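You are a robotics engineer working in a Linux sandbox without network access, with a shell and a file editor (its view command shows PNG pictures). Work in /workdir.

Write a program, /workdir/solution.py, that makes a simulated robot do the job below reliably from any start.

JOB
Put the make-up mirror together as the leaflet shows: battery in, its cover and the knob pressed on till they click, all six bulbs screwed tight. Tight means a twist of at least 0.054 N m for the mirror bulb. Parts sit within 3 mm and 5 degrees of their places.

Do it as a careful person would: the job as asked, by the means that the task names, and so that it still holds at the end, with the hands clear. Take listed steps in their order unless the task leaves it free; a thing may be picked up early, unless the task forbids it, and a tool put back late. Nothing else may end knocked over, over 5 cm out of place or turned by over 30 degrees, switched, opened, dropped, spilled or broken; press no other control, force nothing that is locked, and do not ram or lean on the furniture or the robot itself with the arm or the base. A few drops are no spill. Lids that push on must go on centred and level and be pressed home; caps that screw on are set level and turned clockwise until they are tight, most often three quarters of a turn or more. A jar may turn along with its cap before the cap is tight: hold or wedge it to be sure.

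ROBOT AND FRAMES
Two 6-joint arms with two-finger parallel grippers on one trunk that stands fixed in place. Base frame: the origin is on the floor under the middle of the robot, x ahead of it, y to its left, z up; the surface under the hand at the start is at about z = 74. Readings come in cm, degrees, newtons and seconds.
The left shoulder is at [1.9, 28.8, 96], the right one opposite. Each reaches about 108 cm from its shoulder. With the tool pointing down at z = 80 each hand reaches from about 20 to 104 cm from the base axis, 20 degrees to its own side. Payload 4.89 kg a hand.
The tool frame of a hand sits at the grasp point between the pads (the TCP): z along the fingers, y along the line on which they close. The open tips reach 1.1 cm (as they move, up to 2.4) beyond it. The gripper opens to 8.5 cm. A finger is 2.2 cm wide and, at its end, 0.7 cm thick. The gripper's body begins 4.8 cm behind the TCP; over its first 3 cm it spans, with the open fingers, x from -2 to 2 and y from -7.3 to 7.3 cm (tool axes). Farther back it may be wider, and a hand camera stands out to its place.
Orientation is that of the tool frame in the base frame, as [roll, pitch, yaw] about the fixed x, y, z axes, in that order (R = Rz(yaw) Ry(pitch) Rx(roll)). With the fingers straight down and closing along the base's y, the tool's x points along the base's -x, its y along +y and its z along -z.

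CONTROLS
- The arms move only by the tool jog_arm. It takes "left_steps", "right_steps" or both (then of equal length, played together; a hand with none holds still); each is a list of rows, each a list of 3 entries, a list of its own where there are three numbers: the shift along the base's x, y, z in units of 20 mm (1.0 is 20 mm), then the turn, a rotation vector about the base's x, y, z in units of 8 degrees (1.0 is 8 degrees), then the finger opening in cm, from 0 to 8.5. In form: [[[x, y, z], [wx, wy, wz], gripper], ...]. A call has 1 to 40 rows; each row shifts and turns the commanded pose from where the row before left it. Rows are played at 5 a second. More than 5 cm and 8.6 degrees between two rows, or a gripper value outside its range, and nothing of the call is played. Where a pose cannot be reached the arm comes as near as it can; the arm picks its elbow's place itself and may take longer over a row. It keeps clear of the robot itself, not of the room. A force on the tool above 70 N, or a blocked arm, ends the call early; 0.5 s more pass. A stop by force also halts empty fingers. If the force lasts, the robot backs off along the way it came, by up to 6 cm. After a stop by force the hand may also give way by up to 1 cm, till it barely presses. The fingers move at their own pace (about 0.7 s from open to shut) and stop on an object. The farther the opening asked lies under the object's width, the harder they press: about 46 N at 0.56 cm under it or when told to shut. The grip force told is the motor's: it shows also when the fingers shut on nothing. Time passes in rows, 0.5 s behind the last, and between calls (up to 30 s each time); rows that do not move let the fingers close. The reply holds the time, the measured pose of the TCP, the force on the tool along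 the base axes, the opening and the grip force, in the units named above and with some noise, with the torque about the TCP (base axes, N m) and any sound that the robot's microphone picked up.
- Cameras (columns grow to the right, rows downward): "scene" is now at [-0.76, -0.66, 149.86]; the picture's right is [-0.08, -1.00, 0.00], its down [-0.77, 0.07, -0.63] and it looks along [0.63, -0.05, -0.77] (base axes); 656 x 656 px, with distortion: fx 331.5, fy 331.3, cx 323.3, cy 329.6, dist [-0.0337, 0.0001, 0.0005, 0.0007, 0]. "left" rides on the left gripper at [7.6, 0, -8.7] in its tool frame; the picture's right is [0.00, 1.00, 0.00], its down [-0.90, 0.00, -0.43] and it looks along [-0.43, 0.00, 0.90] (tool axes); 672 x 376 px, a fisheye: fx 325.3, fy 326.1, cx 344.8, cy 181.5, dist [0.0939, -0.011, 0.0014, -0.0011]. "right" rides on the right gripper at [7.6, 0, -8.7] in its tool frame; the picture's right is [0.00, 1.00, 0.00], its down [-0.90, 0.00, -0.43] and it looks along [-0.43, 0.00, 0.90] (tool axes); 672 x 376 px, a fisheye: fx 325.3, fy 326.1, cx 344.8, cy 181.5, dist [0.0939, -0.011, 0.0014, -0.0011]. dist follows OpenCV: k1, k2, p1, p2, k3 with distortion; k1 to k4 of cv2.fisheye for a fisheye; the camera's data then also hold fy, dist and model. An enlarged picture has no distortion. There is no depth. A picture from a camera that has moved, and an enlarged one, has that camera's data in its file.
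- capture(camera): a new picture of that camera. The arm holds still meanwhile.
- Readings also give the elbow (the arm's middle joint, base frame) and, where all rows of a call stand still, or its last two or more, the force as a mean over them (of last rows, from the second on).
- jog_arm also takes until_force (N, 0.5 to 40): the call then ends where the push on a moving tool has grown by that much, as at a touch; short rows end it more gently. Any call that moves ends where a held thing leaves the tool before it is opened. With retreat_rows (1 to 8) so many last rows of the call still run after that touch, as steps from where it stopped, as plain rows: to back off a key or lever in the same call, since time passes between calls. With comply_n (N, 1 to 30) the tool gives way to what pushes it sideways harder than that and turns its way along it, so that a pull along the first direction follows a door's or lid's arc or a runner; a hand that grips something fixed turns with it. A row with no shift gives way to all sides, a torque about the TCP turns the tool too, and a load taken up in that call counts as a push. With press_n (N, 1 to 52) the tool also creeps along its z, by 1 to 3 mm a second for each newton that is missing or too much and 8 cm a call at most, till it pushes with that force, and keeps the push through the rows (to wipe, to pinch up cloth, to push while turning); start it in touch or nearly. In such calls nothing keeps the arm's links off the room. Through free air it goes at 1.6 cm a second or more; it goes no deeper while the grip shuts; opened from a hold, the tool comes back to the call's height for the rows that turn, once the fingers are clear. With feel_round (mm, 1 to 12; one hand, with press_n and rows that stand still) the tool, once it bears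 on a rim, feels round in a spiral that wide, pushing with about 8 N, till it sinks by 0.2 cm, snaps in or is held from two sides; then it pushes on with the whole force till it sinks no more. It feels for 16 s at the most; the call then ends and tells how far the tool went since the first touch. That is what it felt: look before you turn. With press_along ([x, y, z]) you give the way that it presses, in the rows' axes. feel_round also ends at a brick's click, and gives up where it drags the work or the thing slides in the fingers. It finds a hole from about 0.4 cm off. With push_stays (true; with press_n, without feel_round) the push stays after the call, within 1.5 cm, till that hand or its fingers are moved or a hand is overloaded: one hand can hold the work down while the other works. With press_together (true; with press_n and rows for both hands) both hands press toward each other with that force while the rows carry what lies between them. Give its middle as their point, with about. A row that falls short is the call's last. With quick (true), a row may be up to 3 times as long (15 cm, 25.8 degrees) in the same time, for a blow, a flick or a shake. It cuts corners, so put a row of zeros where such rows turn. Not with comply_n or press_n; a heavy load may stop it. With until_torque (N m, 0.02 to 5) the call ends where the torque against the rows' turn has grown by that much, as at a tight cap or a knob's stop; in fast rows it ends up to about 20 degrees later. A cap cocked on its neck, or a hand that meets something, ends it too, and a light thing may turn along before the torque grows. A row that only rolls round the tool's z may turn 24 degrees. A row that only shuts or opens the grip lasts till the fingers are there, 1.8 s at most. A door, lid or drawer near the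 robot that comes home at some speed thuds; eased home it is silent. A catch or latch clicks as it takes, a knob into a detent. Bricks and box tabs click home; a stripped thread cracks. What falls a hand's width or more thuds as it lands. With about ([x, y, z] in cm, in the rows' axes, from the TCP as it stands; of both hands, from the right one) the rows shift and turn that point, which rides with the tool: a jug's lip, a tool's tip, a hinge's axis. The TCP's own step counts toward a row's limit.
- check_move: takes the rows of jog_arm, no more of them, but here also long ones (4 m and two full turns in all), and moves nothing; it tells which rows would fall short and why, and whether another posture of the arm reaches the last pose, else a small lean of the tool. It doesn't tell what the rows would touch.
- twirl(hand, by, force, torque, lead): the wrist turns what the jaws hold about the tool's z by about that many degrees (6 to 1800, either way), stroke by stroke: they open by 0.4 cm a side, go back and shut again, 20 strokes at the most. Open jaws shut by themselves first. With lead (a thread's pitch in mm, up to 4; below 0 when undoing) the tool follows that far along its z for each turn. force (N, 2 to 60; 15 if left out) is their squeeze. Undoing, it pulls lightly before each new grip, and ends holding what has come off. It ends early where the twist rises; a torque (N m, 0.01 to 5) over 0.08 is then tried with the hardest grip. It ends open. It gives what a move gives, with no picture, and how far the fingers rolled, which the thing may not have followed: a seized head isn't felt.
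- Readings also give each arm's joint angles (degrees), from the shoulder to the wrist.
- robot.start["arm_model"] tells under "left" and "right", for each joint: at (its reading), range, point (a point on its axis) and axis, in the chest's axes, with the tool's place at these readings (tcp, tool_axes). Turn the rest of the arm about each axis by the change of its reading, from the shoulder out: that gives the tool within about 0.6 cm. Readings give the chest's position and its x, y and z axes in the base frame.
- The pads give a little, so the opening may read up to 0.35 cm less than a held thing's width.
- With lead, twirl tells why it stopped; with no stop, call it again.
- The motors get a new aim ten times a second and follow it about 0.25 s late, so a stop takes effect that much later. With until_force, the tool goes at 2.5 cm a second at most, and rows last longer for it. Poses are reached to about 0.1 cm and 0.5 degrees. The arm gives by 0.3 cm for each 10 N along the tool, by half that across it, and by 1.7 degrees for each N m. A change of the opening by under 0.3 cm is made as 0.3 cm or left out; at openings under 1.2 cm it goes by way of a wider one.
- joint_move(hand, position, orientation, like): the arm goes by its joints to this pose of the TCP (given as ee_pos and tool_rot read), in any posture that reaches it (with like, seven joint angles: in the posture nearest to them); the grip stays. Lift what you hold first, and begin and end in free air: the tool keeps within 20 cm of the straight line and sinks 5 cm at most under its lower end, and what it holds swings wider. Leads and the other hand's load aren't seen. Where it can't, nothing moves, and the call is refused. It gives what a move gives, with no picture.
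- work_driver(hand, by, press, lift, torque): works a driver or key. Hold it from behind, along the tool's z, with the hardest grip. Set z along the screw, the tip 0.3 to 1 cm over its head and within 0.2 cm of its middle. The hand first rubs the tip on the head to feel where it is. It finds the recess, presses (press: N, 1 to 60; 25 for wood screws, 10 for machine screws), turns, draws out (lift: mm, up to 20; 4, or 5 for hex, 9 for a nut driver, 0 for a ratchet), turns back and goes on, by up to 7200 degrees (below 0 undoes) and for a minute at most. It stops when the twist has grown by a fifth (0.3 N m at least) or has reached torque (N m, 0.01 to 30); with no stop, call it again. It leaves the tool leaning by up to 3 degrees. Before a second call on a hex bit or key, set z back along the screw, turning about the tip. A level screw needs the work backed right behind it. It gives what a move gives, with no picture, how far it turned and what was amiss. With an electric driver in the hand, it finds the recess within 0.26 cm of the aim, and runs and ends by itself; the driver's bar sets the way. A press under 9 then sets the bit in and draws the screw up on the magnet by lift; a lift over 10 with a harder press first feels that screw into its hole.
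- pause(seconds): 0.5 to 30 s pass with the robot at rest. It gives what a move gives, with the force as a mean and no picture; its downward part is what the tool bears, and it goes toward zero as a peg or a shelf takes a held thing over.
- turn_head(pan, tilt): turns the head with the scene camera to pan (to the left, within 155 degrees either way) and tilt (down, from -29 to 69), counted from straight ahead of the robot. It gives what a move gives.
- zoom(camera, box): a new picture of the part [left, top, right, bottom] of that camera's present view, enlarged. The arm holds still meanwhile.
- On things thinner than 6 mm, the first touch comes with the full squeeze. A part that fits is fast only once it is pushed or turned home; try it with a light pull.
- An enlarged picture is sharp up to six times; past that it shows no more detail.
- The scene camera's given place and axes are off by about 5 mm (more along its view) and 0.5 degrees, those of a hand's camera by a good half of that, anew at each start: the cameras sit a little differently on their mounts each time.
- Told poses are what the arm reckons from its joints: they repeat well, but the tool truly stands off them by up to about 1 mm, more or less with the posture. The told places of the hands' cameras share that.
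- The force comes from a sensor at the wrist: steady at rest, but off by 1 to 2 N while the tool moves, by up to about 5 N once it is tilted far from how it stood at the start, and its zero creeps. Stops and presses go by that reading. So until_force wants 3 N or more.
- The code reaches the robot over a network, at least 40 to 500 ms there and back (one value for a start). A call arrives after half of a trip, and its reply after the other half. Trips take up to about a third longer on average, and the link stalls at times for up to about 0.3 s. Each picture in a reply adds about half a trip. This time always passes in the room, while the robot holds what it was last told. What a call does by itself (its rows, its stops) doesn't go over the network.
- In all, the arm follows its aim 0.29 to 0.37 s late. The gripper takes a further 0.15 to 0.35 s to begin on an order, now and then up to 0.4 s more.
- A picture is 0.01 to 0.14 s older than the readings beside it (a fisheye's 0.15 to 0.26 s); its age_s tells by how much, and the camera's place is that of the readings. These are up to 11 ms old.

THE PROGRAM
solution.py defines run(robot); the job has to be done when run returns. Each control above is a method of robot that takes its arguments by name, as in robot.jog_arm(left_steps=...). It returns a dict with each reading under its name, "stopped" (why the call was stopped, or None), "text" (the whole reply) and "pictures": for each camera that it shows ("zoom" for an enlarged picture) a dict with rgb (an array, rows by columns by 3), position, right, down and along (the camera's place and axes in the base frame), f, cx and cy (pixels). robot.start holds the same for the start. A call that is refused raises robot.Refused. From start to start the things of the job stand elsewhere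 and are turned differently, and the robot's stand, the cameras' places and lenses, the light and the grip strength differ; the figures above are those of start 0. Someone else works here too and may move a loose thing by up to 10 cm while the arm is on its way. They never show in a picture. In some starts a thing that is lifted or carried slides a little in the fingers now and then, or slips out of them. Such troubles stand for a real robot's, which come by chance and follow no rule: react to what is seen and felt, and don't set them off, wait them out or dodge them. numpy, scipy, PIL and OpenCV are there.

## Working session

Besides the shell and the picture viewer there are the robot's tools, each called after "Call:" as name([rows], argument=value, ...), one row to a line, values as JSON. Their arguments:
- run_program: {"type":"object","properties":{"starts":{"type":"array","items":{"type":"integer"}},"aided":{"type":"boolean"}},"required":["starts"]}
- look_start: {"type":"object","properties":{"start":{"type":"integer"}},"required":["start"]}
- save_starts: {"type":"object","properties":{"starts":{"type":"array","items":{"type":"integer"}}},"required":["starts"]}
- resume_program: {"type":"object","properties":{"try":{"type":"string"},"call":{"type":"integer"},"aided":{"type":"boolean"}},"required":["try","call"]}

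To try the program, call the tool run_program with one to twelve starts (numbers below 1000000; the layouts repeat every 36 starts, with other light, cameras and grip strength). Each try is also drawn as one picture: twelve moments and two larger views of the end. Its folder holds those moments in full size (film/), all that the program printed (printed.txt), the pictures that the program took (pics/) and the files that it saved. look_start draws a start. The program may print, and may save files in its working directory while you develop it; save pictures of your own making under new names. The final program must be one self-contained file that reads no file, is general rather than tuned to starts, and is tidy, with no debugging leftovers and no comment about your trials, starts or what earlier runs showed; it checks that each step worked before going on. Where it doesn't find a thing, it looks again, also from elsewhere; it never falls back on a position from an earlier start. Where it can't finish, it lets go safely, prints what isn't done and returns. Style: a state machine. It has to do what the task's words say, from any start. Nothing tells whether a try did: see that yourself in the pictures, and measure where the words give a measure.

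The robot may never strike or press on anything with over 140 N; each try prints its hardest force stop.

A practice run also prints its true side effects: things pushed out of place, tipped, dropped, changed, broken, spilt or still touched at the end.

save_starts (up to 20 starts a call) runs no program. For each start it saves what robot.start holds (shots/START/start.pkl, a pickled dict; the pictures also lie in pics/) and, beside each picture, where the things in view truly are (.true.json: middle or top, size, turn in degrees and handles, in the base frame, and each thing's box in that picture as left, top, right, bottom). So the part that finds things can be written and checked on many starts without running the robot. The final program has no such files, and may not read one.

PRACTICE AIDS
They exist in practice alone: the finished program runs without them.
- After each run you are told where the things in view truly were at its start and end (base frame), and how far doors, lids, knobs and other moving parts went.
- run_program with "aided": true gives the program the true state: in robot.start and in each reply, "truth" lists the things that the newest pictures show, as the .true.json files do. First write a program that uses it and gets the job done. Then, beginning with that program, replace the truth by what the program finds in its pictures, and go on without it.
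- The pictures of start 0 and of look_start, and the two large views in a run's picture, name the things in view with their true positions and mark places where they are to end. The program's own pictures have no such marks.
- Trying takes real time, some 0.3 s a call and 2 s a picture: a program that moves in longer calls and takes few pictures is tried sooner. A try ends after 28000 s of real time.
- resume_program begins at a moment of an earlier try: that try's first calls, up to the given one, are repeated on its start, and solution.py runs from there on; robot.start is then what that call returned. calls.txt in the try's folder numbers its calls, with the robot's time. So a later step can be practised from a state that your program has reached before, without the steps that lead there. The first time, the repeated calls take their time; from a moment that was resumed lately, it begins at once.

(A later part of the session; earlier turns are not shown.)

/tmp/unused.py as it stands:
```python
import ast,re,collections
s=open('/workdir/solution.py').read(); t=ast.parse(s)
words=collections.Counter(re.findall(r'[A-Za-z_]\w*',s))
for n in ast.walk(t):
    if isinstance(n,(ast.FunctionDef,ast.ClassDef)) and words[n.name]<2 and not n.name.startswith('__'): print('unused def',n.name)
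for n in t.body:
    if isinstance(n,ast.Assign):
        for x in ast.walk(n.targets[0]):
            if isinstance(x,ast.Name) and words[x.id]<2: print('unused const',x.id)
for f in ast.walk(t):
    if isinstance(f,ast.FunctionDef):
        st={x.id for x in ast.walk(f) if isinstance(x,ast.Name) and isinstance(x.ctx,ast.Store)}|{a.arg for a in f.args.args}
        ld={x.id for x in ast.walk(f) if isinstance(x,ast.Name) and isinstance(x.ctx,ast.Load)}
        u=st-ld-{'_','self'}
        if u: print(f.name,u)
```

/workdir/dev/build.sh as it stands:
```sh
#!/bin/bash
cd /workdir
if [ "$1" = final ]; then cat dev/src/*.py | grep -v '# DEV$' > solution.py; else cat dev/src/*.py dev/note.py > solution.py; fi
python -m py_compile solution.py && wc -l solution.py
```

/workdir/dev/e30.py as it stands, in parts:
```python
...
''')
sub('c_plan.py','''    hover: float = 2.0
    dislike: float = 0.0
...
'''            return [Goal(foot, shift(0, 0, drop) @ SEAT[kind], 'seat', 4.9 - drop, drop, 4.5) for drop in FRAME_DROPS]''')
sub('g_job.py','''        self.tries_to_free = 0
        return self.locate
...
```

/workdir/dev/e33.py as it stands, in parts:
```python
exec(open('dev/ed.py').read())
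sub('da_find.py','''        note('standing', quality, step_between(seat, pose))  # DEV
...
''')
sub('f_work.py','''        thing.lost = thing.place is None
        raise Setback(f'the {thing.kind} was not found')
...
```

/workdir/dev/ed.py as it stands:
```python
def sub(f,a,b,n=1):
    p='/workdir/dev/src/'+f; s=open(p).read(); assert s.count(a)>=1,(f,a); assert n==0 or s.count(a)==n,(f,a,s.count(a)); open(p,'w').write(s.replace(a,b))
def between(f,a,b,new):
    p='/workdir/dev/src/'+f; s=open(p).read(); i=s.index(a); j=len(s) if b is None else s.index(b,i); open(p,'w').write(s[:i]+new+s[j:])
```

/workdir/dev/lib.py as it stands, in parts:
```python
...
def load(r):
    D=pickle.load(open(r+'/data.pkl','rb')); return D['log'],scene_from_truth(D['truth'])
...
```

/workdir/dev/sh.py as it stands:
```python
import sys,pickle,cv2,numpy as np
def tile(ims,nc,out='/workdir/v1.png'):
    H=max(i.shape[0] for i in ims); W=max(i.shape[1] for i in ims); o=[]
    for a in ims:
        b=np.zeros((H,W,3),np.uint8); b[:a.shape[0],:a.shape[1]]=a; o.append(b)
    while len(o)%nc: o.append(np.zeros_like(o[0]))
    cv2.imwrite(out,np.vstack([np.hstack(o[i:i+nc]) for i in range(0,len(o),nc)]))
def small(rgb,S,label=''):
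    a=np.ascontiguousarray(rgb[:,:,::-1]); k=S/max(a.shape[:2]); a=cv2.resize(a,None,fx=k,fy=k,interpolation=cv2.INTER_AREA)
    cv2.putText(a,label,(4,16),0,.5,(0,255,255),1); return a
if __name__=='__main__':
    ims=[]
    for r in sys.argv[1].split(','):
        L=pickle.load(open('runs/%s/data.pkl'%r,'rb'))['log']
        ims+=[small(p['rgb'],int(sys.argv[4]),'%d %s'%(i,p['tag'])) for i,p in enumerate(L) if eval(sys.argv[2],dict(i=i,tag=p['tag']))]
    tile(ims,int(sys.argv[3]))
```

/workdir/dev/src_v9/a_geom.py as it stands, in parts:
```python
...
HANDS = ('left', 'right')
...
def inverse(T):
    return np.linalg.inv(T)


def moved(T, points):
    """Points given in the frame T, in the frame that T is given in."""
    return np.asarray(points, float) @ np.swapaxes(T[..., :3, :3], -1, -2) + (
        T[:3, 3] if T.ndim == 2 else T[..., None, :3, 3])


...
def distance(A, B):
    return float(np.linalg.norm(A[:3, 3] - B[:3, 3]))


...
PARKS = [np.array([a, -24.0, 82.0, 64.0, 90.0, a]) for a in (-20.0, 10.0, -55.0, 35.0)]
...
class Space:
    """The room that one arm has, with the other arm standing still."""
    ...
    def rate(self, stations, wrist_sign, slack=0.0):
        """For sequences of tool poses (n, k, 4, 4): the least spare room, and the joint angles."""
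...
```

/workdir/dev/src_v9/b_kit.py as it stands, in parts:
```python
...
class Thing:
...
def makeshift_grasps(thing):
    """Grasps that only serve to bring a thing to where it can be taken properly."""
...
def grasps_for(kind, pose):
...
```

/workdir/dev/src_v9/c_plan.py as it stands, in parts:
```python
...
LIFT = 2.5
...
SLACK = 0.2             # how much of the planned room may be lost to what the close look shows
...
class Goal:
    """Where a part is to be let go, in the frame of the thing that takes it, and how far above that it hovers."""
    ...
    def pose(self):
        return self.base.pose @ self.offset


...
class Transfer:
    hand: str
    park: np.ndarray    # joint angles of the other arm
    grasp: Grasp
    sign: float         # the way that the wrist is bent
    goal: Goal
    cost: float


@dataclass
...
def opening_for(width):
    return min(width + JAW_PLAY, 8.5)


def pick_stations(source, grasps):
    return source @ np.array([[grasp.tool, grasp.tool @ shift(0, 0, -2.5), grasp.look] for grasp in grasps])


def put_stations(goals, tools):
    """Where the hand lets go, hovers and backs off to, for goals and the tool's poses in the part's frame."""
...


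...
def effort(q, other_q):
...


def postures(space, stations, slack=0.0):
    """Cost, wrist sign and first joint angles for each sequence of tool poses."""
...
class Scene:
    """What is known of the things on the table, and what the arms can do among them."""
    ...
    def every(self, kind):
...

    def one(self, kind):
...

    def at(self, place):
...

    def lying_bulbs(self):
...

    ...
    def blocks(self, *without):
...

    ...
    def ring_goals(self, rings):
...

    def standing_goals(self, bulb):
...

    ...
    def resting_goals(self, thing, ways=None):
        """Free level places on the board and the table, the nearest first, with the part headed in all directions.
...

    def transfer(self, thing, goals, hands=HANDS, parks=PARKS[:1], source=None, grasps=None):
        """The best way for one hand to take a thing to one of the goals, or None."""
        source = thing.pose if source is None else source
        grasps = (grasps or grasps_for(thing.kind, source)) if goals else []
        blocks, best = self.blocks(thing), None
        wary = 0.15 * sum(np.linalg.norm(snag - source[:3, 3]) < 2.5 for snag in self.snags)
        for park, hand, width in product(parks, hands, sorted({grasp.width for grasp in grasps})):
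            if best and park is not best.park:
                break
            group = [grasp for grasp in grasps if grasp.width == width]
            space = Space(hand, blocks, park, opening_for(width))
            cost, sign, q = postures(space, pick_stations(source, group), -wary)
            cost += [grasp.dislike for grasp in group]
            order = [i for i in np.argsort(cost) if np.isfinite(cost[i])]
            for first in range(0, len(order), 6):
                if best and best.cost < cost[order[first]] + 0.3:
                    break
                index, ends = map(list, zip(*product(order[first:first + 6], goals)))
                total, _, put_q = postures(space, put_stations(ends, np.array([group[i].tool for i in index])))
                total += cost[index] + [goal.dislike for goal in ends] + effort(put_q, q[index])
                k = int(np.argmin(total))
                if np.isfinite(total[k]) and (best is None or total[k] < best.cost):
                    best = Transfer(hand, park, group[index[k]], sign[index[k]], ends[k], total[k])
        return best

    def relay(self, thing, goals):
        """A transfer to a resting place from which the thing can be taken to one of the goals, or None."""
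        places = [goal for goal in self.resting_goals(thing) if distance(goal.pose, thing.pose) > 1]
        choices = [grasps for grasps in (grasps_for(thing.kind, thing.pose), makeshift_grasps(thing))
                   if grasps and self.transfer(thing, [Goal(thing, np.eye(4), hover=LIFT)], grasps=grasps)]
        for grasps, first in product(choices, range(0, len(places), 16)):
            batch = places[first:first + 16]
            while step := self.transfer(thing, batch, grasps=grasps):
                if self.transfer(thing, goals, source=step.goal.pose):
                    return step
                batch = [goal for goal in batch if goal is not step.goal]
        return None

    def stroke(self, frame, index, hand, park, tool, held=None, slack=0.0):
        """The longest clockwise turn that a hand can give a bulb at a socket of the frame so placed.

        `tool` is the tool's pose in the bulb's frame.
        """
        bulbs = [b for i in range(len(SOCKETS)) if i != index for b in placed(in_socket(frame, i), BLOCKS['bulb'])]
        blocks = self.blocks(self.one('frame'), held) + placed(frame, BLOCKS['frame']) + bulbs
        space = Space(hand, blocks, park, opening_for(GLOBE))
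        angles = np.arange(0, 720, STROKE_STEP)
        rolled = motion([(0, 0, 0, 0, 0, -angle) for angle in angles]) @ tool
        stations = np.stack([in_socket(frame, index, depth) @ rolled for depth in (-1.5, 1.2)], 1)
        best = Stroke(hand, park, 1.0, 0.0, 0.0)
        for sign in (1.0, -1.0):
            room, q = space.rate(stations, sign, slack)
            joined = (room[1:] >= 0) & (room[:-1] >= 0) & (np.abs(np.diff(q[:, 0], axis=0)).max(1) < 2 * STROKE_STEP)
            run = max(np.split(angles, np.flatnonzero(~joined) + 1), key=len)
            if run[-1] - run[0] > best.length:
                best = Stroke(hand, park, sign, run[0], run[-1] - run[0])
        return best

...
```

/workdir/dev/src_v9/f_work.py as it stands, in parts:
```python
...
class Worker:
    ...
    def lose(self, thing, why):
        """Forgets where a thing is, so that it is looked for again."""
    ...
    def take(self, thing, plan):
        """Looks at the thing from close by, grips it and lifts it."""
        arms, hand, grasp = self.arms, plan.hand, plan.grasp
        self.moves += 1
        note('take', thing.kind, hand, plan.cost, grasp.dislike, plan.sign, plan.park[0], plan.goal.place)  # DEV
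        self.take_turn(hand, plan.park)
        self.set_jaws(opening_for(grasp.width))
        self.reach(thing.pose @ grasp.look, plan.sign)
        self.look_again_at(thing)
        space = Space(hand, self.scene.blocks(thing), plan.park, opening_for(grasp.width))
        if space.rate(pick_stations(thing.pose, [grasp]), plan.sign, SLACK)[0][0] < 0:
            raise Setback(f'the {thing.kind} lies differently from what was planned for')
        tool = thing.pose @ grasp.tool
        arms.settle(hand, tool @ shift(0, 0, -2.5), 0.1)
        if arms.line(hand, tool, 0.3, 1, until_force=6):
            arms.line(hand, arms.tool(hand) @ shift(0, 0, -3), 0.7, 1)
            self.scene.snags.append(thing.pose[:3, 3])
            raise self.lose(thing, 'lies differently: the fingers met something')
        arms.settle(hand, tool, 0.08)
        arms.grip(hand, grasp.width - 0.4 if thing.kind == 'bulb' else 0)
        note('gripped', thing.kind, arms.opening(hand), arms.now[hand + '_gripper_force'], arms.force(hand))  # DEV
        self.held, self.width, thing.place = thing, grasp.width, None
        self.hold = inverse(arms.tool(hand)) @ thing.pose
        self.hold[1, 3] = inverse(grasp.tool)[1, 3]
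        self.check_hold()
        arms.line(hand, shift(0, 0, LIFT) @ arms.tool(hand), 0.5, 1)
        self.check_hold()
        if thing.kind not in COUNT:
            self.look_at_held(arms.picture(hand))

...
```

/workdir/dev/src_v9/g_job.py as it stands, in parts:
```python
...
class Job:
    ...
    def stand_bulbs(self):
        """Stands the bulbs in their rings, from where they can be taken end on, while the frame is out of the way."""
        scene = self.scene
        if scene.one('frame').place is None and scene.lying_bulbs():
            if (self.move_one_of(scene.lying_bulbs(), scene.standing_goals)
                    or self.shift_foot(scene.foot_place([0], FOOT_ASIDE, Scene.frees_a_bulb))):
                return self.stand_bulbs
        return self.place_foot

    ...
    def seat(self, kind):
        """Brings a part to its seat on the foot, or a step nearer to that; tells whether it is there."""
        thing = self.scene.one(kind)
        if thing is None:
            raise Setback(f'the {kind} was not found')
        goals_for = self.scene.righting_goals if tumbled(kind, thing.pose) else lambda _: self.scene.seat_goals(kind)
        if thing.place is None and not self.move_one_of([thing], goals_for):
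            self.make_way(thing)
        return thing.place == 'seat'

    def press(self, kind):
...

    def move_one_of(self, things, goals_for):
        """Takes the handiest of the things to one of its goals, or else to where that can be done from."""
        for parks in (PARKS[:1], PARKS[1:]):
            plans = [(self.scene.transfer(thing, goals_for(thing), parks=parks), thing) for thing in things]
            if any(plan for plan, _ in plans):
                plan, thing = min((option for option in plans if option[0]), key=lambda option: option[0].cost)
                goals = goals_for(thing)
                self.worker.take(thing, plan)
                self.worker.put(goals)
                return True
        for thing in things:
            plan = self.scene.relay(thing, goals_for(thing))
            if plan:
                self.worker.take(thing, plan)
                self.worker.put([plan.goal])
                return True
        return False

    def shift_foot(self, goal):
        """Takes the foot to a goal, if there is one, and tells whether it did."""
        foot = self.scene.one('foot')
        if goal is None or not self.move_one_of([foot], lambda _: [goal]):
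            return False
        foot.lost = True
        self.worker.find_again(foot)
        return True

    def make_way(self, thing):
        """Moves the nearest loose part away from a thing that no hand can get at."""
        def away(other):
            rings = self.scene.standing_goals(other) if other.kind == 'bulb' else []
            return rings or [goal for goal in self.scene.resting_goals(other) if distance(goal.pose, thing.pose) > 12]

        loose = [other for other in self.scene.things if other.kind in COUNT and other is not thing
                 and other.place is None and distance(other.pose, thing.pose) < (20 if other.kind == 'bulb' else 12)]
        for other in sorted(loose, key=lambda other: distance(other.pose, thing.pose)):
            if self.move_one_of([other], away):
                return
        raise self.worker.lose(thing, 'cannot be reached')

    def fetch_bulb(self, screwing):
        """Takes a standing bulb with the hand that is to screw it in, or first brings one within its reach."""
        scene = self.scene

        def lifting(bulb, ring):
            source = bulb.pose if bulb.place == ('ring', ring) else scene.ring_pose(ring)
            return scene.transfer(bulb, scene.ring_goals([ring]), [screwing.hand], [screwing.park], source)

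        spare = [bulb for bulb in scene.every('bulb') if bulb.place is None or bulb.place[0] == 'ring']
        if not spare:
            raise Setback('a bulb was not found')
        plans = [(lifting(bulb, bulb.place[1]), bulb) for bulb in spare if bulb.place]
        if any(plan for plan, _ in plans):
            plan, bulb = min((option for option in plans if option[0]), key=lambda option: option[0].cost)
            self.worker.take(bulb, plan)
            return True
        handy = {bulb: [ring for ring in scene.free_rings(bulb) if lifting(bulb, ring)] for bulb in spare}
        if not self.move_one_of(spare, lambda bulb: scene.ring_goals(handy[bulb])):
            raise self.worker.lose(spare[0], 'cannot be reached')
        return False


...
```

```bash
cd /workdir && cat > /tmp/e9.py <<'EOF'
exec(open('dev/ed.py').read())
sub('c_plan.py','''    goal: Goal
    cost: float
''','''    goal: Goal
    cost: float
    slack: float        # how much less room than usual the fingers have around the thing
''')
sub('c_plan.py','parks=PARKS[:1], source=None, grasps=None):','parks=PARKS[:1], source=None, grasps=None, slack=0.0):')
sub('c_plan.py','pick_stations(source, group), -wary)','pick_stations(source, group), slack - wary)')
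sub('c_plan.py','ends[k], total[k])','ends[k], total[k], slack)')
sub('c_plan.py','def relay(self, thing, goals):','def relay(self, thing, goals, slack=0.0):')
sub('c_plan.py','''        choices = [grasps for grasps in (grasps_for(thing.kind, thing.pose), makeshift_grasps(thing))
                   if grasps and self.transfer(thing, [Goal(thing, np.eye(4), hover=LIFT)], grasps=grasps)]
''','''        in_place = [Goal(thing, np.eye(4), hover=LIFT)]
        choices = [grasps for grasps in (grasps_for(thing.kind, thing.pose), makeshift_grasps(thing))
                   if grasps and self.transfer(thing, in_place, grasps=grasps, slack=slack)]
''')
sub('c_plan.py','while step := self.transfer(thing, batch, grasps=grasps):','while step := self.transfer(thing, batch, grasps=grasps, slack=slack):')
sub('f_work.py','plan.sign, SLACK)[0][0] < 0:','plan.sign, SLACK + plan.slack)[0][0] < 0:')
sub('g_job.py','def move_one_of(self, things, goals_for):','def move_one_of(self, things, goals_for, slack=0.0):')
sub('g_job.py','goals_for(thing), parks=parks), thing)','goals_for(thing), parks=parks, slack=slack), thing)')
sub('g_job.py','self.scene.relay(thing, goals_for(thing))','self.scene.relay(thing, goals_for(thing), slack)')
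sub('g_job.py','''    def shift_foot(self, goal):''','''    def pick_out(self, things, goals_for):
        """The last resort for things in a tight spot: the fingers may brush what stands around them."""
        return any(self.move_one_of(things, goals_for, slack) for slack in (0.2, 0.45))

    def shift_foot(self, goal):''')
sub('g_job.py','''        if thing.place is None and not self.move_one_of([thing], goals_for):
            self.make_way(thing)
        return thing.place == 'seat'
''','''        if not (thing.place or self.move_one_of([thing], goals_for) or self.make_way(thing)
                or self.pick_out([thing], goals_for)):
            raise self.worker.lose(thing, 'cannot be reached')
        return thing.place == 'seat'
''')
sub('g_job.py','''that no hand can get at."""''','''that no hand can get at; tells whether it did."""''')
sub('g_job.py','''        for other in sorted(loose, key=lambda other: distance(other.pose, thing.pose)):
            if self.move_one_of([other], away):
                return
        raise self.worker.lose(thing, 'cannot be reached')
''','''        loose.sort(key=lambda other: distance(other.pose, thing.pose))
        return any(self.move_one_of([other], away) for other in loose)
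''')
sub('g_job.py','''Scene.frees_a_bulb))):''','''Scene.frees_a_bulb))
                    or self.pick_out(scene.lying_bulbs(), scene.standing_goals)):''')
sub('g_job.py','''        if not self.move_one_of(spare, lambda bulb: scene.ring_goals(handy[bulb])):
''','''        goals_for = {bulb: scene.ring_goals(rings) for bulb, rings in handy.items()}.get
        if not (self.move_one_of(spare, goals_for) or self.pick_out(spare, goals_for)):
''')
EOF
python /tmp/e9.py; grep -n "in_place" -A3 dev/src/c_plan.py | head; export OMP_NUM_THREADS=1 OPENBLAS_NUM_THREADS=1; python dev/mock.py 0.15 "[147]" & python dev/mock.py 0.15 "[171]"; wait
```

```text
247:        in_place = [Goal(thing, np.eye(4), hover=LIFT)]
248-        choices = [grasps for grasps in (grasps_for(thing.kind, thing.pose), makeshift_grasps(thing))
249:                   if grasps and self.transfer(thing, in_place, grasps=grasps, slack=slack)]
250-        for grasps, first in product(choices, range(0, len(places), 16)):
251-            batch = places[first:first + 16]
252-            while step := self.transfer(thing, batch, grasps=grasps, slack=slack):
FAIL 171 27 cpu 60 moves 4 foot [-0.  0.  0.]
       press_knob: the knob was moved (mock) to [-22.81 -15.5    0.85]
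       press_knob: the knob cannot be reached
       Not done: knob, frame, bulb 1, bulb 2, bulb 3, bulb 4, bulb 5, bulb 6
FAIL 147 3 cpu 99 moves 16 foot [ 0. -0.  0.]
       stand_bulbs: the bulb was moved (mock) to [21.25 -9.31  1.7 ]
       screw_bulbs: the bulb cannot be reached
       Not done: bulb 6
```

```bash
cd /workdir && cat > /tmp/t22.py <<'EOF'
exec(open('/workdir/dev/lib.py').read())
s=Scene(); s.things=[Thing(**t) for t in pickle.load(open('/tmp/snap.pkl','rb'))]; b=s.lying_bulbs()[0]; lf=s.one('leaflet')
print('in leaflet',moved(inverse(lf.pose),b.pose[:3,3]),lf.pose[:3,:3].T@b.pose[:3,2])
for name,G in (('usual',grasps_for('bulb',b.pose)),('awk',makeshift_grasps(b))):
  for w in {g.width for g in G}:
    g=[x for x in G if x.width==w]; st=pick_stations(b.pose,g)
    for h in HANDS:
        sp=Space(h,s.blocks(b),PARKS[0],opening_for(w)); room=np.maximum(sp.rate(st,1.,3)[0],sp.rate(st,-1.,3)[0])-3
        print(name,w,h,np.sort(room)[::-1][:5])
for sl in (0,.2,.45): print(sl,bool(s.transfer(b,s.standing_goals(b),slack=sl)),bool(s.relay(b,s.standing_goals(b),sl)))
L=pickle.load(open('dev/layouts2.pkl','rb')); s=Scene(); s.things=[Thing(*t) for t in L[3]]; lf=s.one('leaflet'); b=s.every('bulb')[-1]
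print('orig',moved(inverse(lf.pose),b.pose[:3,3]),lf.pose[:3,:3].T@b.pose[:3,2]); p=s.transfer(b,s.standing_goals(b)); print(p and (p.hand,p.cost)); p=s.relay(b,s.standing_goals(b)); print(p and (p.hand,p.cost,p.grasp.width))
EOF
python /tmp/t22.py; ls -d runs/*start3 runs/*start39 runs/*start75 runs/*start1983; grep -v TEXT $(ls -d runs/*start3/notes.txt | tail -1) | grep "take bulb\|SETBACK" | head -12
```

```text
in leaflet [22.77  0.01  1.58] [-0.98 -0.18  0.  ]
usual 3.4 left [-0.36 -0.52 -0.7  -0.74 -0.74]
usual 3.4 right [-0.36 -0.39 -0.41 -0.52 -0.53]
awk 3.4 left [-0.15 -0.15 -0.27 -0.27 -0.27]
awk 3.4 right [-0.11 -0.11 -0.14 -0.14 -0.15]
awk 5.699999999999999 left [-3.99 -4.16 -4.33 -4.35  -inf]
awk 5.699999999999999 right [-3.99 -3.99 -4.16 -4.16 -4.33]
0 False False
0.2 False False
0.45 False False
orig [23.05 -0.57  1.58] [-1.   -0.07  0.  ]
None
('right', np.float64(3.045862435001653), 3.4)
runs/010_start3
runs/018_start3
runs/023_start39
runs/028_start75
runs/029_start75
runs/040_start1983
204 c107 take bulb left 0.33 0.05 1.00 -20.00 ('ring', 0)
238 c123 take bulb left 0.46 0.05 1.00 -20.00 ('ring', 5)
286 c148 take bulb right 0.54 0.05 1.00 -20.00 ('ring', 3)
330 c165 take bulb right 0.81 0.50 1.00 -20.00 ('ring', 2)
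364 c180 take bulb left 2.23 1.82 1.00 -20.00 None
400 c194 take bulb left 1.69 0.35 1.00 -20.00 ('ring', 0)
437 c213 take bulb right 2.83 2.17 1.00 -20.00 None
478 c231 take bulb left 0.59 0.15 1.00 -20.00 ('ring', 1)
564 c270 take bulb left 0.00 0.00 1.00 -20.00 ('ring', 1)
748 c323 take bulb left 0.00 0.00 1.00 -20.00 ('ring', 4)
928 c374 take bulb left 0.00 0.00 1.00 -20.00 ('ring', 2)
1108 c427 take bulb left 0.00 0.00 1.00 -20.00 ('ring', 5)
```

```bash
cd /workdir && cat > /tmp/e10.py <<'EOF'
exec(open('dev/ed.py').read())
between('c_plan.py','    def transfer(self','    def stroke(self','''    def picks(self, thing, source, grasps, hand, park, slack):
        """For each width by which a hand can take a thing: its space, and the grasps with what `postures` tells."""
        wary = 0.15 * sum(np.linalg.norm(snag - source[:3, 3]) < 2.5 for snag in self.snags)
        for width in sorted({grasp.width for grasp in grasps}):
            group = [grasp for grasp in grasps if grasp.width == width]
            space = Space(hand, self.blocks(thing), park, opening_for(width))
            cost, sign, q = postures(space, pick_stations(source, group), slack - wary)
            if np.isfinite(cost).any():
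                yield space, group, cost + [grasp.dislike for grasp in group], sign, q

    def transfer(self, thing, goals, hands=HANDS, parks=PARKS[:1], source=None, grasps=None, slack=0.0):
        """The best way for one hand to take a thing to one of the goals, or None."""
        source = thing.pose if source is None else source
        grasps, best = (grasps or grasps_for(thing.kind, source)) if goals else [], None
        for park, hand in product(parks, hands):
            if best and park is not best.park:
                break
            for space, group, cost, sign, q in self.picks(thing, source, grasps, hand, park, slack):
                order = [i for i in np.argsort(cost) if np.isfinite(cost[i])]
                for first in range(0, len(order), 6):
                    if best and best.cost < cost[order[first]] + 0.3:
                        break
                    index, ends = map(list, zip(*product(order[first:first + 6], goals)))
                    total, _, put_q = postures(space, put_stations(ends, np.array([group[i].tool for i in index])))
                    total += cost[index] + [goal.dislike for goal in ends] + effort(put_q, q[index])
                    k = int(np.argmin(total))
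                    if np.isfinite(total[k]) and (best is None or total[k] < best.cost):
                        best = Transfer(hand, park, group[index[k]], sign[index[k]], ends[k], total[k], slack)
        return best

    def relay(self, thing, goals, slack=0.0):
        """A transfer to a resting place from which the thing can be taken to one of the goals, or None."""
        places = [goal for goal in self.resting_goals(thing) if distance(goal.pose, thing.pose) > 1]
        choices = [grasps for grasps in (grasps_for(thing.kind, thing.pose), makeshift_grasps(thing))
                   if any(any(self.picks(thing, thing.pose, grasps, hand, PARKS[0], slack)) for hand in HANDS)]
        for grasps, first in product(choices, range(0, len(places), 16)):
            batch = places[first:first + 16]
            while step := self.transfer(thing, batch, grasps=grasps, slack=slack):
                if self.transfer(thing, goals, source=step.goal.pose):
                    return step
                batch = [goal for goal in batch if goal is not step.goal]
        return None

''')
EOF
python /tmp/e10.py; export OMP_NUM_THREADS=1 OPENBLAS_NUM_THREADS=1; python /tmp/t22.py | tail -7; python dev/mock.py 0.15 "[147,31,67]" & python dev/mock.py 0 "[33,3]"; wait
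```

```text
awk 5.699999999999999 right [-3.99 -3.99 -4.16 -4.16 -4.33]
0 False False
0.2 False True
0.45 False True
orig [23.05 -0.57  1.58] [-1.   -0.07  0.  ]
None
('right', np.float64(3.045862435001653), 3.4)
OK   147 3 cpu 26 moves 20 foot [ 0. -0.  1.]
OK   33 33 cpu 51 moves 19 foot [  0.   1. -27.]
OK   31 31 cpu 27 moves 26 foot [0. 0. 1.]
OK   67 31 cpu 22 moves 22 foot [ 0. -0.  1.]
OK   3 3 cpu 26 moves 18 foot [ 0.  0. -0.]
```

```bash
cd /workdir && rm -rf dev/src_v10 && cp -r dev/src dev/src_v10 && dev/build.sh final && awk 'length>120' solution.py; python /tmp/unused.py; grep -n "note\|DEV\|truth" solution.py | head; python -c "import ast;ast.parse(open('solution.py').read())"; cp solution.py dev/final_v4.py
export OMP_NUM_THREADS=1 OPENBLAS_NUM_THREADS=1
(nice -n 19 python dev/mock.py 0.1 "range(216,300)" > /tmp/m0.txt 2>&1 &)
```

```text
2400 solution.py
            plans = [(self.scene.transfer(thing, goals_for(thing), parks=parks, slack=slack), thing) for thing in things]
hides {'eye'}
```

Call:
run_program(starts=[3012,3013,3014,3015,3016,3017,3018,3019,3020,3021,3022,3023])

```text
start 3012: the program ran to its end; ended at 2069 s after 671 calls; force stops 0; side effects: none; picture: runs/045_start3012/film.png
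truly, at the start (base frame, cm): mirror battery middle [28.6, -2.1, 75.8], turned 79.0 degrees; mirror frame middle [40.0, 42.5, 78.7], turned -90.0 degrees; battery cover middle [28.6, -15.9, 76.0], turned 69.0 degrees; dimmer knob middle [33.2, 19.5, 75.6], turned -50.0 degrees; mirror bulb middle [25.7, 17.2, 76.5], turned 141.0 degrees; mirror bulb middle [52.5, -10.6, 76.5], turned -155.0 degrees; mirror bulb middle [37.6, -15.1, 76.5], turned -98.0 degrees; mirror bulb middle [57.2, 22.0, 76.0], turned 28.0 degrees; mirror bulb middle [48.1, -11.0, 76.5], turned -9.0 degrees; mirror bulb middle [54.7, -18.1, 75.7], turned -149.0 degrees; mirror leaflet middle [70.5, 19.0, 87.3], turned -90.0 degrees; mirror foot middle [44.5, 18.0, 77.4], turned -90.0 degrees; mirror parts board middle [40.5, 19.0, 76.0], turned -90.0 degrees
truly, at the end (base frame, cm): mirror frame middle [50.8, 15.9, 91.4], turned -90.0 degrees; battery cover middle [45.3, 19.8, 77.7], turned 90.0 degrees; dimmer knob middle [45.3, 9.8, 77.5], turned -60.0 degrees; mirror bulb middle [47.6, 23.5, 94.8], turned -81.0 degrees; mirror bulb middle [47.4, 8.3, 102.6], turned -104.0 degrees; mirror bulb middle [47.7, 8.3, 94.8], turned 93.0 degrees; mirror bulb middle [47.8, 23.5, 87.0], turned -84.0 degrees; mirror bulb middle [47.9, 8.3, 87.0], turned -82.0 degrees; mirror bulb middle [47.4, 23.5, 102.6], turned -93.0 degrees
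The mirror is put together.

start 3013: the program ran to its end; ended at 1781 s after 573 calls; force stops 0; side effects: none; picture: runs/045_start3013/film.png
truly, at the start (base frame, cm): mirror battery middle [57.9, 13.6, 75.8], turned -75.0 degrees; mirror frame middle [93.7, 30.0, 78.7], turned -135.0 degrees; battery cover middle [52.5, 3.2, 76.0], turned -99.0 degrees; dimmer knob middle [60.0, 0.3, 75.6], turned 125.0 degrees; mirror bulb middle [66.9, 12.2, 76.5], turned -144.0 degrees; mirror bulb middle [56.5, -20.0, 75.7], turned 14.0 degrees; mirror bulb middle [49.9, -8.5, 76.5], turned 164.0 degrees; mirror bulb middle [85.0, -1.4, 76.5], turned -68.0 degrees; mirror bulb middle [66.3, -19.2, 76.5], turned 65.0 degrees; mirror bulb middle [63.0, -26.1, 75.7], turned 139.0 degrees; mirror parts board middle [77.4, 13.1, 76.0], turned -135.0 degrees; mirror foot middle [79.6, 9.5, 77.4], turned -135.0 degrees
truly, at the end (base frame, cm): mirror frame middle [81.4, 7.7, 91.4], turned -134.0 degrees; battery cover middle [80.3, 14.4, 77.7], turned -134.0 degrees; dimmer knob middle [73.3, 7.3, 77.5], turned 131.0 degrees; mirror bulb middle [84.6, 15.2, 87.0], turned 45.0 degrees; mirror bulb middle [73.6, 4.6, 102.6], turned 44.0 degrees; mirror bulb middle [73.8, 4.5, 94.8], turned 51.0 degrees; mirror bulb middle [84.4, 15.3, 94.8], turned -135.0 degrees; mirror bulb middle [84.3, 15.5, 102.6], turned -133.0 degrees; mirror bulb middle [73.9, 4.3, 87.0], turned -134.0 degrees
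stand_bulbs: the bulb is not where it was
stand_bulbs: the bulb is not where it was
stand_bulbs: the bulb could not be brought into its place
The mirror is put together.

start 3014: the program ran to its end; ended at 1955 s after 621 calls; force stops 0; side effects: none; picture: runs/045_start3014/film.png
truly, at the start (base frame, cm): mirror battery middle [73.5, 19.7, 75.8], turned 142.0 degrees; mirror frame middle [93.7, 30.0, 78.7], turned -135.0 degrees; battery cover middle [49.0, -4.9, 76.0], turned 6.0 degrees; dimmer knob middle [50.9, 7.3, 75.6], turned -33.0 degrees; mirror bulb middle [63.7, -0.7, 76.5], turned 71.0 degrees; mirror bulb middle [55.1, -28.5, 75.5], turned 64.0 degrees; mirror bulb middle [58.7, -8.6, 76.5], turned -127.0 degrees; mirror bulb middle [79.3, -6.1, 76.5], turned 106.0 degrees; mirror bulb middle [60.4, -14.3, 76.3], turned 168.0 degrees; mirror bulb middle [69.0, -17.0, 76.5], turned 84.0 degrees; mirror parts board middle [77.4, 13.1, 76.0], turned -135.0 degrees; mirror foot middle [79.6, 9.5, 77.4], turned -135.0 degrees
truly, at the end (base frame, cm): mirror frame middle [81.4, 7.7, 91.4], turned -135.0 degrees; battery cover middle [80.3, 14.4, 77.7], turned 45.0 degrees; dimmer knob middle [73.2, 7.3, 77.5], turned -28.0 degrees; mirror bulb middle [73.9, 4.4, 87.0], turned 45.0 degrees; mirror bulb middle [84.5, 15.4, 94.8], turned 45.0 degrees; mirror bulb middle [84.6, 15.2, 87.0], turned 45.0 degrees; mirror bulb middle [73.8, 4.6, 94.8], turned 46.0 degrees; mirror bulb middle [73.6, 4.7, 102.6], turned 44.0 degrees; mirror bulb middle [84.4, 15.5, 102.6], turned -134.0 degrees
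The mirror is put together.

start 3015: the program ran to its end; ended at 1843 s after 630 calls; force stops 0; side effects: none; picture: runs/045_start3015/film.png
truly, at the start (base frame, cm): mirror battery middle [65.7, -4.0, 75.8], turned 111.0 degrees; mirror frame middle [97.2, 19.4, 78.7], turned -135.0 degrees; battery cover middle [44.8, -14.8, 75.8], turned 35.0 degrees; dimmer knob middle [81.8, 21.8, 75.6], turned -148.0 degrees; mirror bulb middle [75.8, 10.1, 76.5], turned 5.0 degrees; mirror bulb middle [80.1, -32.6, 75.5], turned -173.0 degrees; mirror bulb middle [54.9, -17.9, 76.5], turned 168.0 degrees; mirror bulb middle [76.0, -20.6, 76.5], turned -35.0 degrees; mirror bulb middle [58.2, -26.9, 75.7], turned 152.0 degrees; mirror bulb middle [65.2, -32.7, 76.5], turned -15.0 degrees
truly, at the end (base frame, cm): mirror frame middle [85.0, -2.8, 91.4], turned -135.0 degrees; battery cover middle [83.9, 3.9, 77.7], turned 45.0 degrees; dimmer knob middle [76.8, -3.2, 77.5], turned -163.0 degrees; mirror bulb middle [87.9, 5.0, 102.6], turned 46.0 degrees; mirror bulb middle [77.5, -6.1, 87.0], turned -135.0 degrees; mirror bulb middle [77.2, -5.8, 102.6], turned -134.0 degrees; mirror bulb middle [88.1, 4.8, 94.8], turned -141.0 degrees; mirror bulb middle [88.2, 4.7, 87.0], turned -131.0 degrees; mirror bulb middle [77.4, -6.0, 94.8], turned 52.0 degrees
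The mirror is put together.

start 3016: the program ran to its end; ended at 1856 s after 648 calls; force stops 0; side effects: none; picture: runs/045_start3016/film.png
truly, at the start (base frame, cm): mirror battery middle [27.4, 2.2, 75.8], turned -168.0 degrees; mirror frame middle [40.0, 42.5, 78.7], turned -90.0 degrees; battery cover middle [27.2, -6.8, 76.0], turned 3.0 degrees; dimmer knob middle [27.0, 9.0, 75.6], turned 163.0 degrees; mirror bulb middle [36.4, -1.8, 76.5], turned 54.0 degrees; mirror bulb middle [36.2, -19.5, 75.7], turned -31.0 degrees; mirror bulb middle [28.0, -18.0, 75.7], turned -145.0 degrees; mirror bulb middle [48.1, 3.1, 76.7], turned -173.0 degrees; mirror bulb middle [53.9, -28.1, 75.7], turned -50.0 degrees; mirror bulb middle [46.7, -7.9, 76.5], turned 173.0 degrees; mirror leaflet middle [70.8, 25.3, 87.3], turned -96.0 degrees; mirror foot middle [44.5, 18.0, 77.4], turned -90.0 degrees; mirror parts board middle [40.5, 19.0, 76.0], turned -90.0 degrees
truly, at the end (base frame, cm): mirror frame middle [50.7, 16.0, 91.4], turned -89.0 degrees; battery cover middle [45.1, 19.9, 77.7], turned 91.0 degrees; dimmer knob middle [45.2, 9.9, 77.5], turned 174.0 degrees; mirror bulb middle [47.6, 23.6, 87.0], turned -89.0 degrees; mirror bulb middle [47.6, 8.4, 94.8], turned -103.0 degrees; mirror bulb middle [47.8, 8.4, 87.0], turned -90.0 degrees; mirror bulb middle [47.4, 8.4, 102.6], turned -92.0 degrees; mirror bulb middle [47.3, 23.6, 102.6], turned 94.0 degrees; mirror bulb middle [47.4, 23.6, 94.8], turned -91.0 degrees
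stand_bulbs: the bulb lies differently from what was planned for
The mirror is put together.

start 3017: the program ran to its end; ended at 2225 s after 764 calls; force stops 0; side effects: none; picture: runs/045_start3017/film.png
truly, at the start (base frame, cm): mirror battery middle [33.8, -9.8, 75.7], turned 3.0 degrees; mirror frame middle [50.0, 42.5, 78.7], turned -90.0 degrees; battery cover middle [41.2, -19.6, 75.7], turned 19.0 degrees; dimmer knob middle [39.9, 37.2, 75.6], turned -41.0 degrees; mirror bulb middle [48.5, 3.7, 76.5], turned 85.0 degrees; mirror bulb middle [47.7, -12.3, 76.5], turned -19.0 degrees; mirror bulb middle [74.6, -18.6, 75.5], turned 167.0 degrees; mirror bulb middle [65.4, 8.2, 76.5], turned -102.0 degrees; mirror bulb middle [65.5, -6.2, 76.5], turned -110.0 degrees; mirror bulb middle [54.5, -1.7, 76.5], turned 75.0 degrees; mirror foot middle [54.5, 18.0, 77.4], turned -90.0 degrees; mirror parts board middle [50.5, 19.0, 76.0], turned -90.0 degrees; mirror leaflet middle [80.5, 19.0, 87.3], turned -90.0 degrees
truly, at the end (base frame, cm): mirror frame middle [57.1, 18.1, 91.4], turned -90.0 degrees; battery cover middle [51.5, 22.0, 77.7], turned 90.0 degrees; dimmer knob middle [51.6, 12.0, 77.5], turned -102.0 degrees; mirror bulb middle [54.1, 25.6, 87.0], turned 91.0 degrees; mirror bulb middle [54.1, 10.4, 87.0], turned -89.0 degrees; mirror bulb middle [53.7, 25.6, 102.6], turned 91.0 degrees; mirror bulb middle [53.9, 10.4, 94.8], turned -89.0 degrees; mirror bulb middle [53.9, 25.6, 94.8], turned -85.0 degrees; mirror bulb middle [53.7, 10.4, 102.6], turned 91.0 degrees
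press_knob: the knob lies differently from what was planned for
stand_bulbs: the bulb is not where it was
stand_bulbs: the bulb lies differently: the fingers met something
stand_bulbs: the bulb lies differently: the fingers met something
stand_bulbs: the bulb lies differently: the fingers met something
stand_bulbs: the bulb lies differently: the fingers met something
stand_bulbs: the bulb lies differently: the fingers met something
screw_bulbs: the bulb cannot be made out between the fingers
recover: the bulb cannot be made out between the fingers
recover: the bulb cannot be made out between the fingers
recover: the bulb cannot be made out between the fingers
recover: the bulb had to be set down
screw_bulbs: the bulb is not where it was
The mirror is put together.

start 3018: the program ran to its end; ended at 1810 s after 612 calls; force stops 0; side effects: none; picture: runs/045_start3018/film.png
truly, at the start (base frame, cm): mirror battery middle [35.1, 3.1, 75.8], turned -137.0 degrees; mirror frame middle [50.0, 42.5, 78.7], turned -90.0 degrees; battery cover middle [45.6, -19.6, 75.7], turned 99.0 degrees; dimmer knob middle [42.9, 11.6, 75.6], turned 116.0 degrees; mirror bulb middle [37.7, 21.7, 76.5], turned 125.0 degrees; mirror bulb middle [55.8, -9.2, 76.5], turned 106.0 degrees; mirror bulb middle [41.3, -8.4, 76.5], turned -61.0 degrees; mirror bulb middle [66.3, 25.7, 76.5], turned 1.0 degrees; mirror bulb middle [63.8, -15.4, 76.5], turned 124.0 degrees; mirror bulb middle [58.6, -26.1, 75.5], turned 78.0 degrees; mirror foot middle [54.5, 18.0, 77.4], turned -90.0 degrees; mirror parts board middle [50.5, 19.0, 76.0], turned -90.0 degrees; mirror leaflet middle [80.5, 19.0, 87.3], turned -90.0 degrees
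truly, at the end (base frame, cm): mirror frame middle [57.1, 18.0, 91.4], turned -90.0 degrees; battery cover middle [51.5, 21.9, 77.7], turned 90.0 degrees; dimmer knob middle [51.5, 11.9, 77.5], turned 126.0 degrees; mirror bulb middle [53.8, 25.6, 102.6], turned -90.0 degrees; mirror bulb middle [54.1, 10.4, 87.0], turned -91.0 degrees; mirror bulb middle [53.9, 25.6, 94.8], turned -89.0 degrees; mirror bulb middle [53.8, 10.4, 102.6], turned 101.0 degrees; mirror bulb middle [54.1, 25.6, 87.0], turned 92.0 degrees; mirror bulb middle [54.0, 10.4, 94.8], turned -90.0 degrees
stand_bulbs: the bulb lies differently from what was planned for
The mirror is put together.

start 3019: the program ran to its end; ended at 1788 s after 600 calls; force stops 0; side effects: none; picture: runs/045_start3019/film.png
truly, at the start (base frame, cm): mirror battery middle [83.8, 18.4, 75.8], turned 59.0 degrees; mirror frame middle [107.8, 30.0, 78.7], turned -135.0 degrees; battery cover middle [67.1, -3.9, 76.0], turned -171.0 degrees; dimmer knob middle [75.2, 18.7, 75.6], turned -134.0 degrees; mirror bulb middle [75.3, 2.3, 76.5], turned 129.0 degrees; mirror bulb middle [62.1, 1.6, 76.5], turned -92.0 degrees; mirror bulb middle [71.8, -15.6, 76.5], turned 64.0 degrees; mirror bulb middle [82.3, -8.8, 76.5], turned -62.0 degrees; mirror bulb middle [77.7, -19.3, 76.6], turned -127.0 degrees; mirror bulb middle [90.0, -25.1, 75.7], turned 107.0 degrees
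truly, at the end (base frame, cm): mirror frame middle [95.3, 7.7, 91.4], turned -135.0 degrees; battery cover middle [94.3, 14.4, 77.7], turned -136.0 degrees; dimmer knob middle [87.2, 7.4, 77.5], turned -128.0 degrees; mirror bulb middle [87.8, 4.5, 87.0], turned 44.0 degrees; mirror bulb middle [98.5, 15.3, 94.8], turned 49.0 degrees; mirror bulb middle [98.6, 15.1, 87.0], turned 45.0 degrees; mirror bulb middle [87.7, 4.6, 94.8], turned -134.0 degrees; mirror bulb middle [87.5, 4.8, 102.6], turned 47.0 degrees; mirror bulb middle [98.3, 15.4, 102.6], turned -135.0 degrees
raise_frame: the frame lies differently from what was planned for
The mirror is put together.

start 3020: the program ran to its end; ended at 1799 s after 601 calls; force stops 0; side effects: none; picture: runs/045_start3020/film.png
truly, at the start (base frame, cm): mirror battery middle [43.1, 43.0, 75.8], turned -8.0 degrees; mirror frame middle [45.0, 82.5, 78.7], turned -90.0 degrees; battery cover middle [34.0, 23.7, 76.0], turned -97.0 degrees; dimmer knob middle [34.0, 66.9, 75.6], turned 10.0 degrees; mirror bulb middle [35.1, 49.2, 76.5], turned -8.0 degrees; mirror bulb middle [48.4, 30.3, 76.5], turned -104.0 degrees; mirror bulb middle [38.0, 18.9, 75.7], turned -145.0 degrees; mirror bulb middle [62.7, 43.5, 75.7], turned -75.0 degrees; mirror bulb middle [56.0, 35.0, 77.8], turned -90.0 degrees; mirror bulb middle [58.5, 30.4, 76.5], turned 67.0 degrees; mirror foot middle [49.5, 58.0, 77.4], turned -90.0 degrees; mirror parts board middle [45.5, 59.0, 76.0], turned -90.0 degrees; mirror leaflet middle [75.8, 58.4, 87.3], turned -90.0 degrees
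truly, at the end (base frame, cm): mirror frame middle [51.1, 56.7, 91.4], turned -115.0 degrees; battery cover middle [47.8, 62.7, 77.7], turned -115.0 degrees; dimmer knob middle [43.6, 53.7, 77.5], turned -44.0 degrees; mirror bulb middle [51.2, 65.0, 102.6], turned 75.0 degrees; mirror bulb middle [51.6, 64.9, 87.0], turned -110.0 degrees; mirror bulb middle [45.0, 51.2, 94.8], turned 68.0 degrees; mirror bulb middle [44.8, 51.3, 102.6], turned 62.0 degrees; mirror bulb middle [51.4, 65.0, 94.8], turned 64.0 degrees; mirror bulb middle [45.2, 51.1, 87.0], turned 39.0 degrees
stand_bulbs: the bulb lies differently: the fingers met something
The mirror is put together.

start 3021: the program ran to its end; ended at 1864 s after 603 calls; force stops 0; side effects: none; picture: runs/045_start3021/film.png
truly, at the start (base frame, cm): mirror battery middle [35.4, 31.1, 75.8], turned -114.0 degrees; mirror frame middle [45.0, 77.5, 78.7], turned -90.0 degrees; battery cover middle [33.2, 16.4, 75.8], turned 37.0 degrees; dimmer knob middle [39.6, 54.8, 75.6], turned -120.0 degrees; mirror bulb middle [49.3, 39.4, 76.5], turned 128.0 degrees; mirror bulb middle [56.4, 26.3, 76.5], turned -87.0 degrees; mirror bulb middle [43.7, 16.3, 75.7], turned 121.0 degrees; mirror bulb middle [60.7, 48.5, 76.5], turned 153.0 degrees; mirror bulb middle [63.0, 25.1, 75.7], turned 91.0 degrees; mirror bulb middle [41.4, 24.9, 76.5], turned 50.0 degrees; mirror parts board middle [45.5, 54.0, 76.0], turned -90.0 degrees; mirror foot middle [49.5, 53.0, 77.4], turned -90.0 degrees; mirror leaflet middle [75.8, 52.0, 87.3], turned -91.0 degrees
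truly, at the end (base frame, cm): mirror frame middle [51.9, 52.9, 91.4], turned -117.0 degrees; battery cover middle [48.8, 58.9, 77.7], turned 63.0 degrees; dimmer knob middle [44.2, 50.0, 77.5], turned -157.0 degrees; mirror bulb middle [52.7, 61.0, 87.0], turned 56.0 degrees; mirror bulb middle [52.5, 61.1, 94.8], turned -112.0 degrees; mirror bulb middle [45.6, 47.5, 94.8], turned -124.0 degrees; mirror bulb middle [45.4, 47.6, 102.6], turned 58.0 degrees; mirror bulb middle [52.3, 61.2, 102.6], turned -114.0 degrees; mirror bulb middle [45.8, 47.4, 87.0], turned -115.0 degrees
insert_battery: the left hand was stopped on its way: stopped in row 4 (left hand): the held thing left the tool; the commanded pose is now the measured one
recover: the battery is no longer held
insert_battery: the battery lies differently: the fingers met something
The mirror is put together.

start 3022: the program ran to its end; ended at 1779 s after 570 calls; force stops 0; side effects: none; picture: runs/045_start3022/film.png
truly, at the start (base frame, cm): mirror battery middle [68.0, 6.1, 75.8], turned -141.0 degrees; mirror frame middle [97.2, 33.6, 78.7], turned -135.0 degrees; battery cover middle [45.8, 1.2, 76.0], turned -172.0 degrees; dimmer knob middle [65.6, 15.5, 75.6], turned 37.0 degrees; mirror bulb middle [81.6, 28.2, 76.5], turned 114.0 degrees; mirror bulb middle [53.1, -19.3, 75.5], turned 56.0 degrees; mirror bulb middle [68.0, -5.7, 76.3], turned 160.0 degrees; mirror bulb middle [84.6, -6.7, 75.7], turned -31.0 degrees; mirror bulb middle [71.7, -14.6, 76.5], turned -141.0 degrees; mirror bulb middle [67.8, -20.3, 75.7], turned -140.0 degrees; mirror leaflet middle [102.2, -4.6, 87.3], turned -135.0 degrees; mirror foot middle [83.1, 13.1, 77.4], turned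 -135.0 degrees; mirror parts board middle [81.0, 16.6, 76.0], turned -135.0 degrees
truly, at the end (base frame, cm): mirror frame middle [85.1, 11.3, 91.4], turned -133.0 degrees; battery cover middle [83.8, 18.0, 77.7], turned -133.0 degrees; dimmer knob middle [76.9, 10.8, 77.5], turned 44.0 degrees; mirror bulb middle [77.7, 7.8, 87.0], turned -108.0 degrees; mirror bulb middle [77.5, 8.0, 94.8], turned 46.0 degrees; mirror bulb middle [88.0, 19.0, 94.8], turned -127.0 degrees; mirror bulb middle [88.1, 18.9, 87.0], turned -134.0 degrees; mirror bulb middle [87.8, 19.1, 102.6], turned 46.0 degrees; mirror bulb middle [77.4, 8.1, 102.6], turned 48.0 degrees
stand_bulbs: the bulb lies differently from what was planned for
The mirror is put together.

start 3023: the program ran to its end; ended at 1038 s after 404 calls; force stops 0; side effects: none; picture: runs/045_start3023/film.png
truly, at the start (base frame, cm): mirror battery middle [34.2, 43.8, 75.8], turned -56.0 degrees; mirror frame middle [45.0, 82.5, 78.7], turned -90.0 degrees; battery cover middle [31.1, 29.7, 76.0], turned 10.0 degrees; dimmer knob middle [41.6, 39.0, 75.6], turned 35.0 degrees; mirror bulb middle [35.5, 64.3, 76.5], turned 30.0 degrees; mirror bulb middle [65.5, 22.3, 75.7], turned -41.0 degrees; mirror bulb middle [32.1, 15.9, 75.7], turned 34.0 degrees; mirror bulb middle [62.5, 54.7, 75.7], turned -73.0 degrees; mirror bulb middle [47.4, 24.1, 76.5], turned 138.0 degrees; mirror bulb middle [53.7, 25.5, 76.6], turned -124.0 degrees; mirror foot middle [49.5, 58.0, 77.4], turned -90.0 degrees; mirror parts board middle [45.5, 59.0, 76.0], turned -90.0 degrees
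truly, at the end (base frame, cm): mirror frame middle [52.6, 56.4, 91.4], turned -111.0 degrees; battery cover middle [48.4, 62.2, 77.7], turned 70.0 degrees; dimmer knob middle [45.0, 52.8, 77.5], turned 25.0 degrees; mirror bulb middle [47.5, 42.6, 77.8], turned 142.0 degrees; mirror bulb middle [56.1, 35.1, 77.8], turned -152.0 degrees; mirror bulb middle [47.0, 50.4, 87.1], turned 69.0 degrees; mirror bulb middle [56.0, 42.5, 77.8], turned 111.0 degrees; mirror bulb middle [51.9, 64.8, 87.1], turned 69.0 degrees; mirror bulb middle [46.4, 50.6, 94.9], turned -110.0 degrees
insert_battery: the left hand was stopped on its way: stopped in row 7 (left hand): the held thing left the tool; the commanded pose is now the measured one
recover: the battery is no longer held
place_foot: the left hand was stopped on its way: stopped in row 7 (left hand): the held thing left the tool; the commanded pose is now the measured one
recover: the foot is no longer held
Not done: bulb 1, bulb 3, bulb 4, bulb 5, bulb 6
```

```bash
cd /workdir; grep -c ^OK /tmp/m0.txt; grep -v "lies differently from what\|^OK" /tmp/m0.txt | cut -c1-220; ps aux | grep -c "mock.py"; ls runs/045_start3023 runs/045_start3023/pics | tail -12; tail -22 runs/045_start3023/calls.txt
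```

```text
84
1
426_left.json
426_left.png
427_zoom.json
427_zoom.png
428_zoom.json
428_zoom.png
430_zoom.json
430_zoom.png
437_left.json
437_left.png
438_zoom.json
438_zoom.png
383 990.2 s jog_arm
384 999.2 s jog_arm
385 999.4 s capture
386 999.6 s zoom
387 1002.0 s jog_arm
388 1003.2 s jog_arm
389 1004.4 s jog_arm
390 1005.7 s jog_arm
391 1007.1 s jog_arm
392 1009.7 s jog_arm
393 1015.6 s jog_arm
394 1016.9 s jog_arm
395 1018.3 s jog_arm
396 1019.6 s jog_arm
397 1021.0 s jog_arm
398 1022.2 s jog_arm
399 1023.7 s jog_arm
400 1025.1 s jog_arm
401 1027.2 s jog_arm
402 1029.0 s jog_arm
403 1035.5 s jog_arm
404 1037.5 s jog_arm
```

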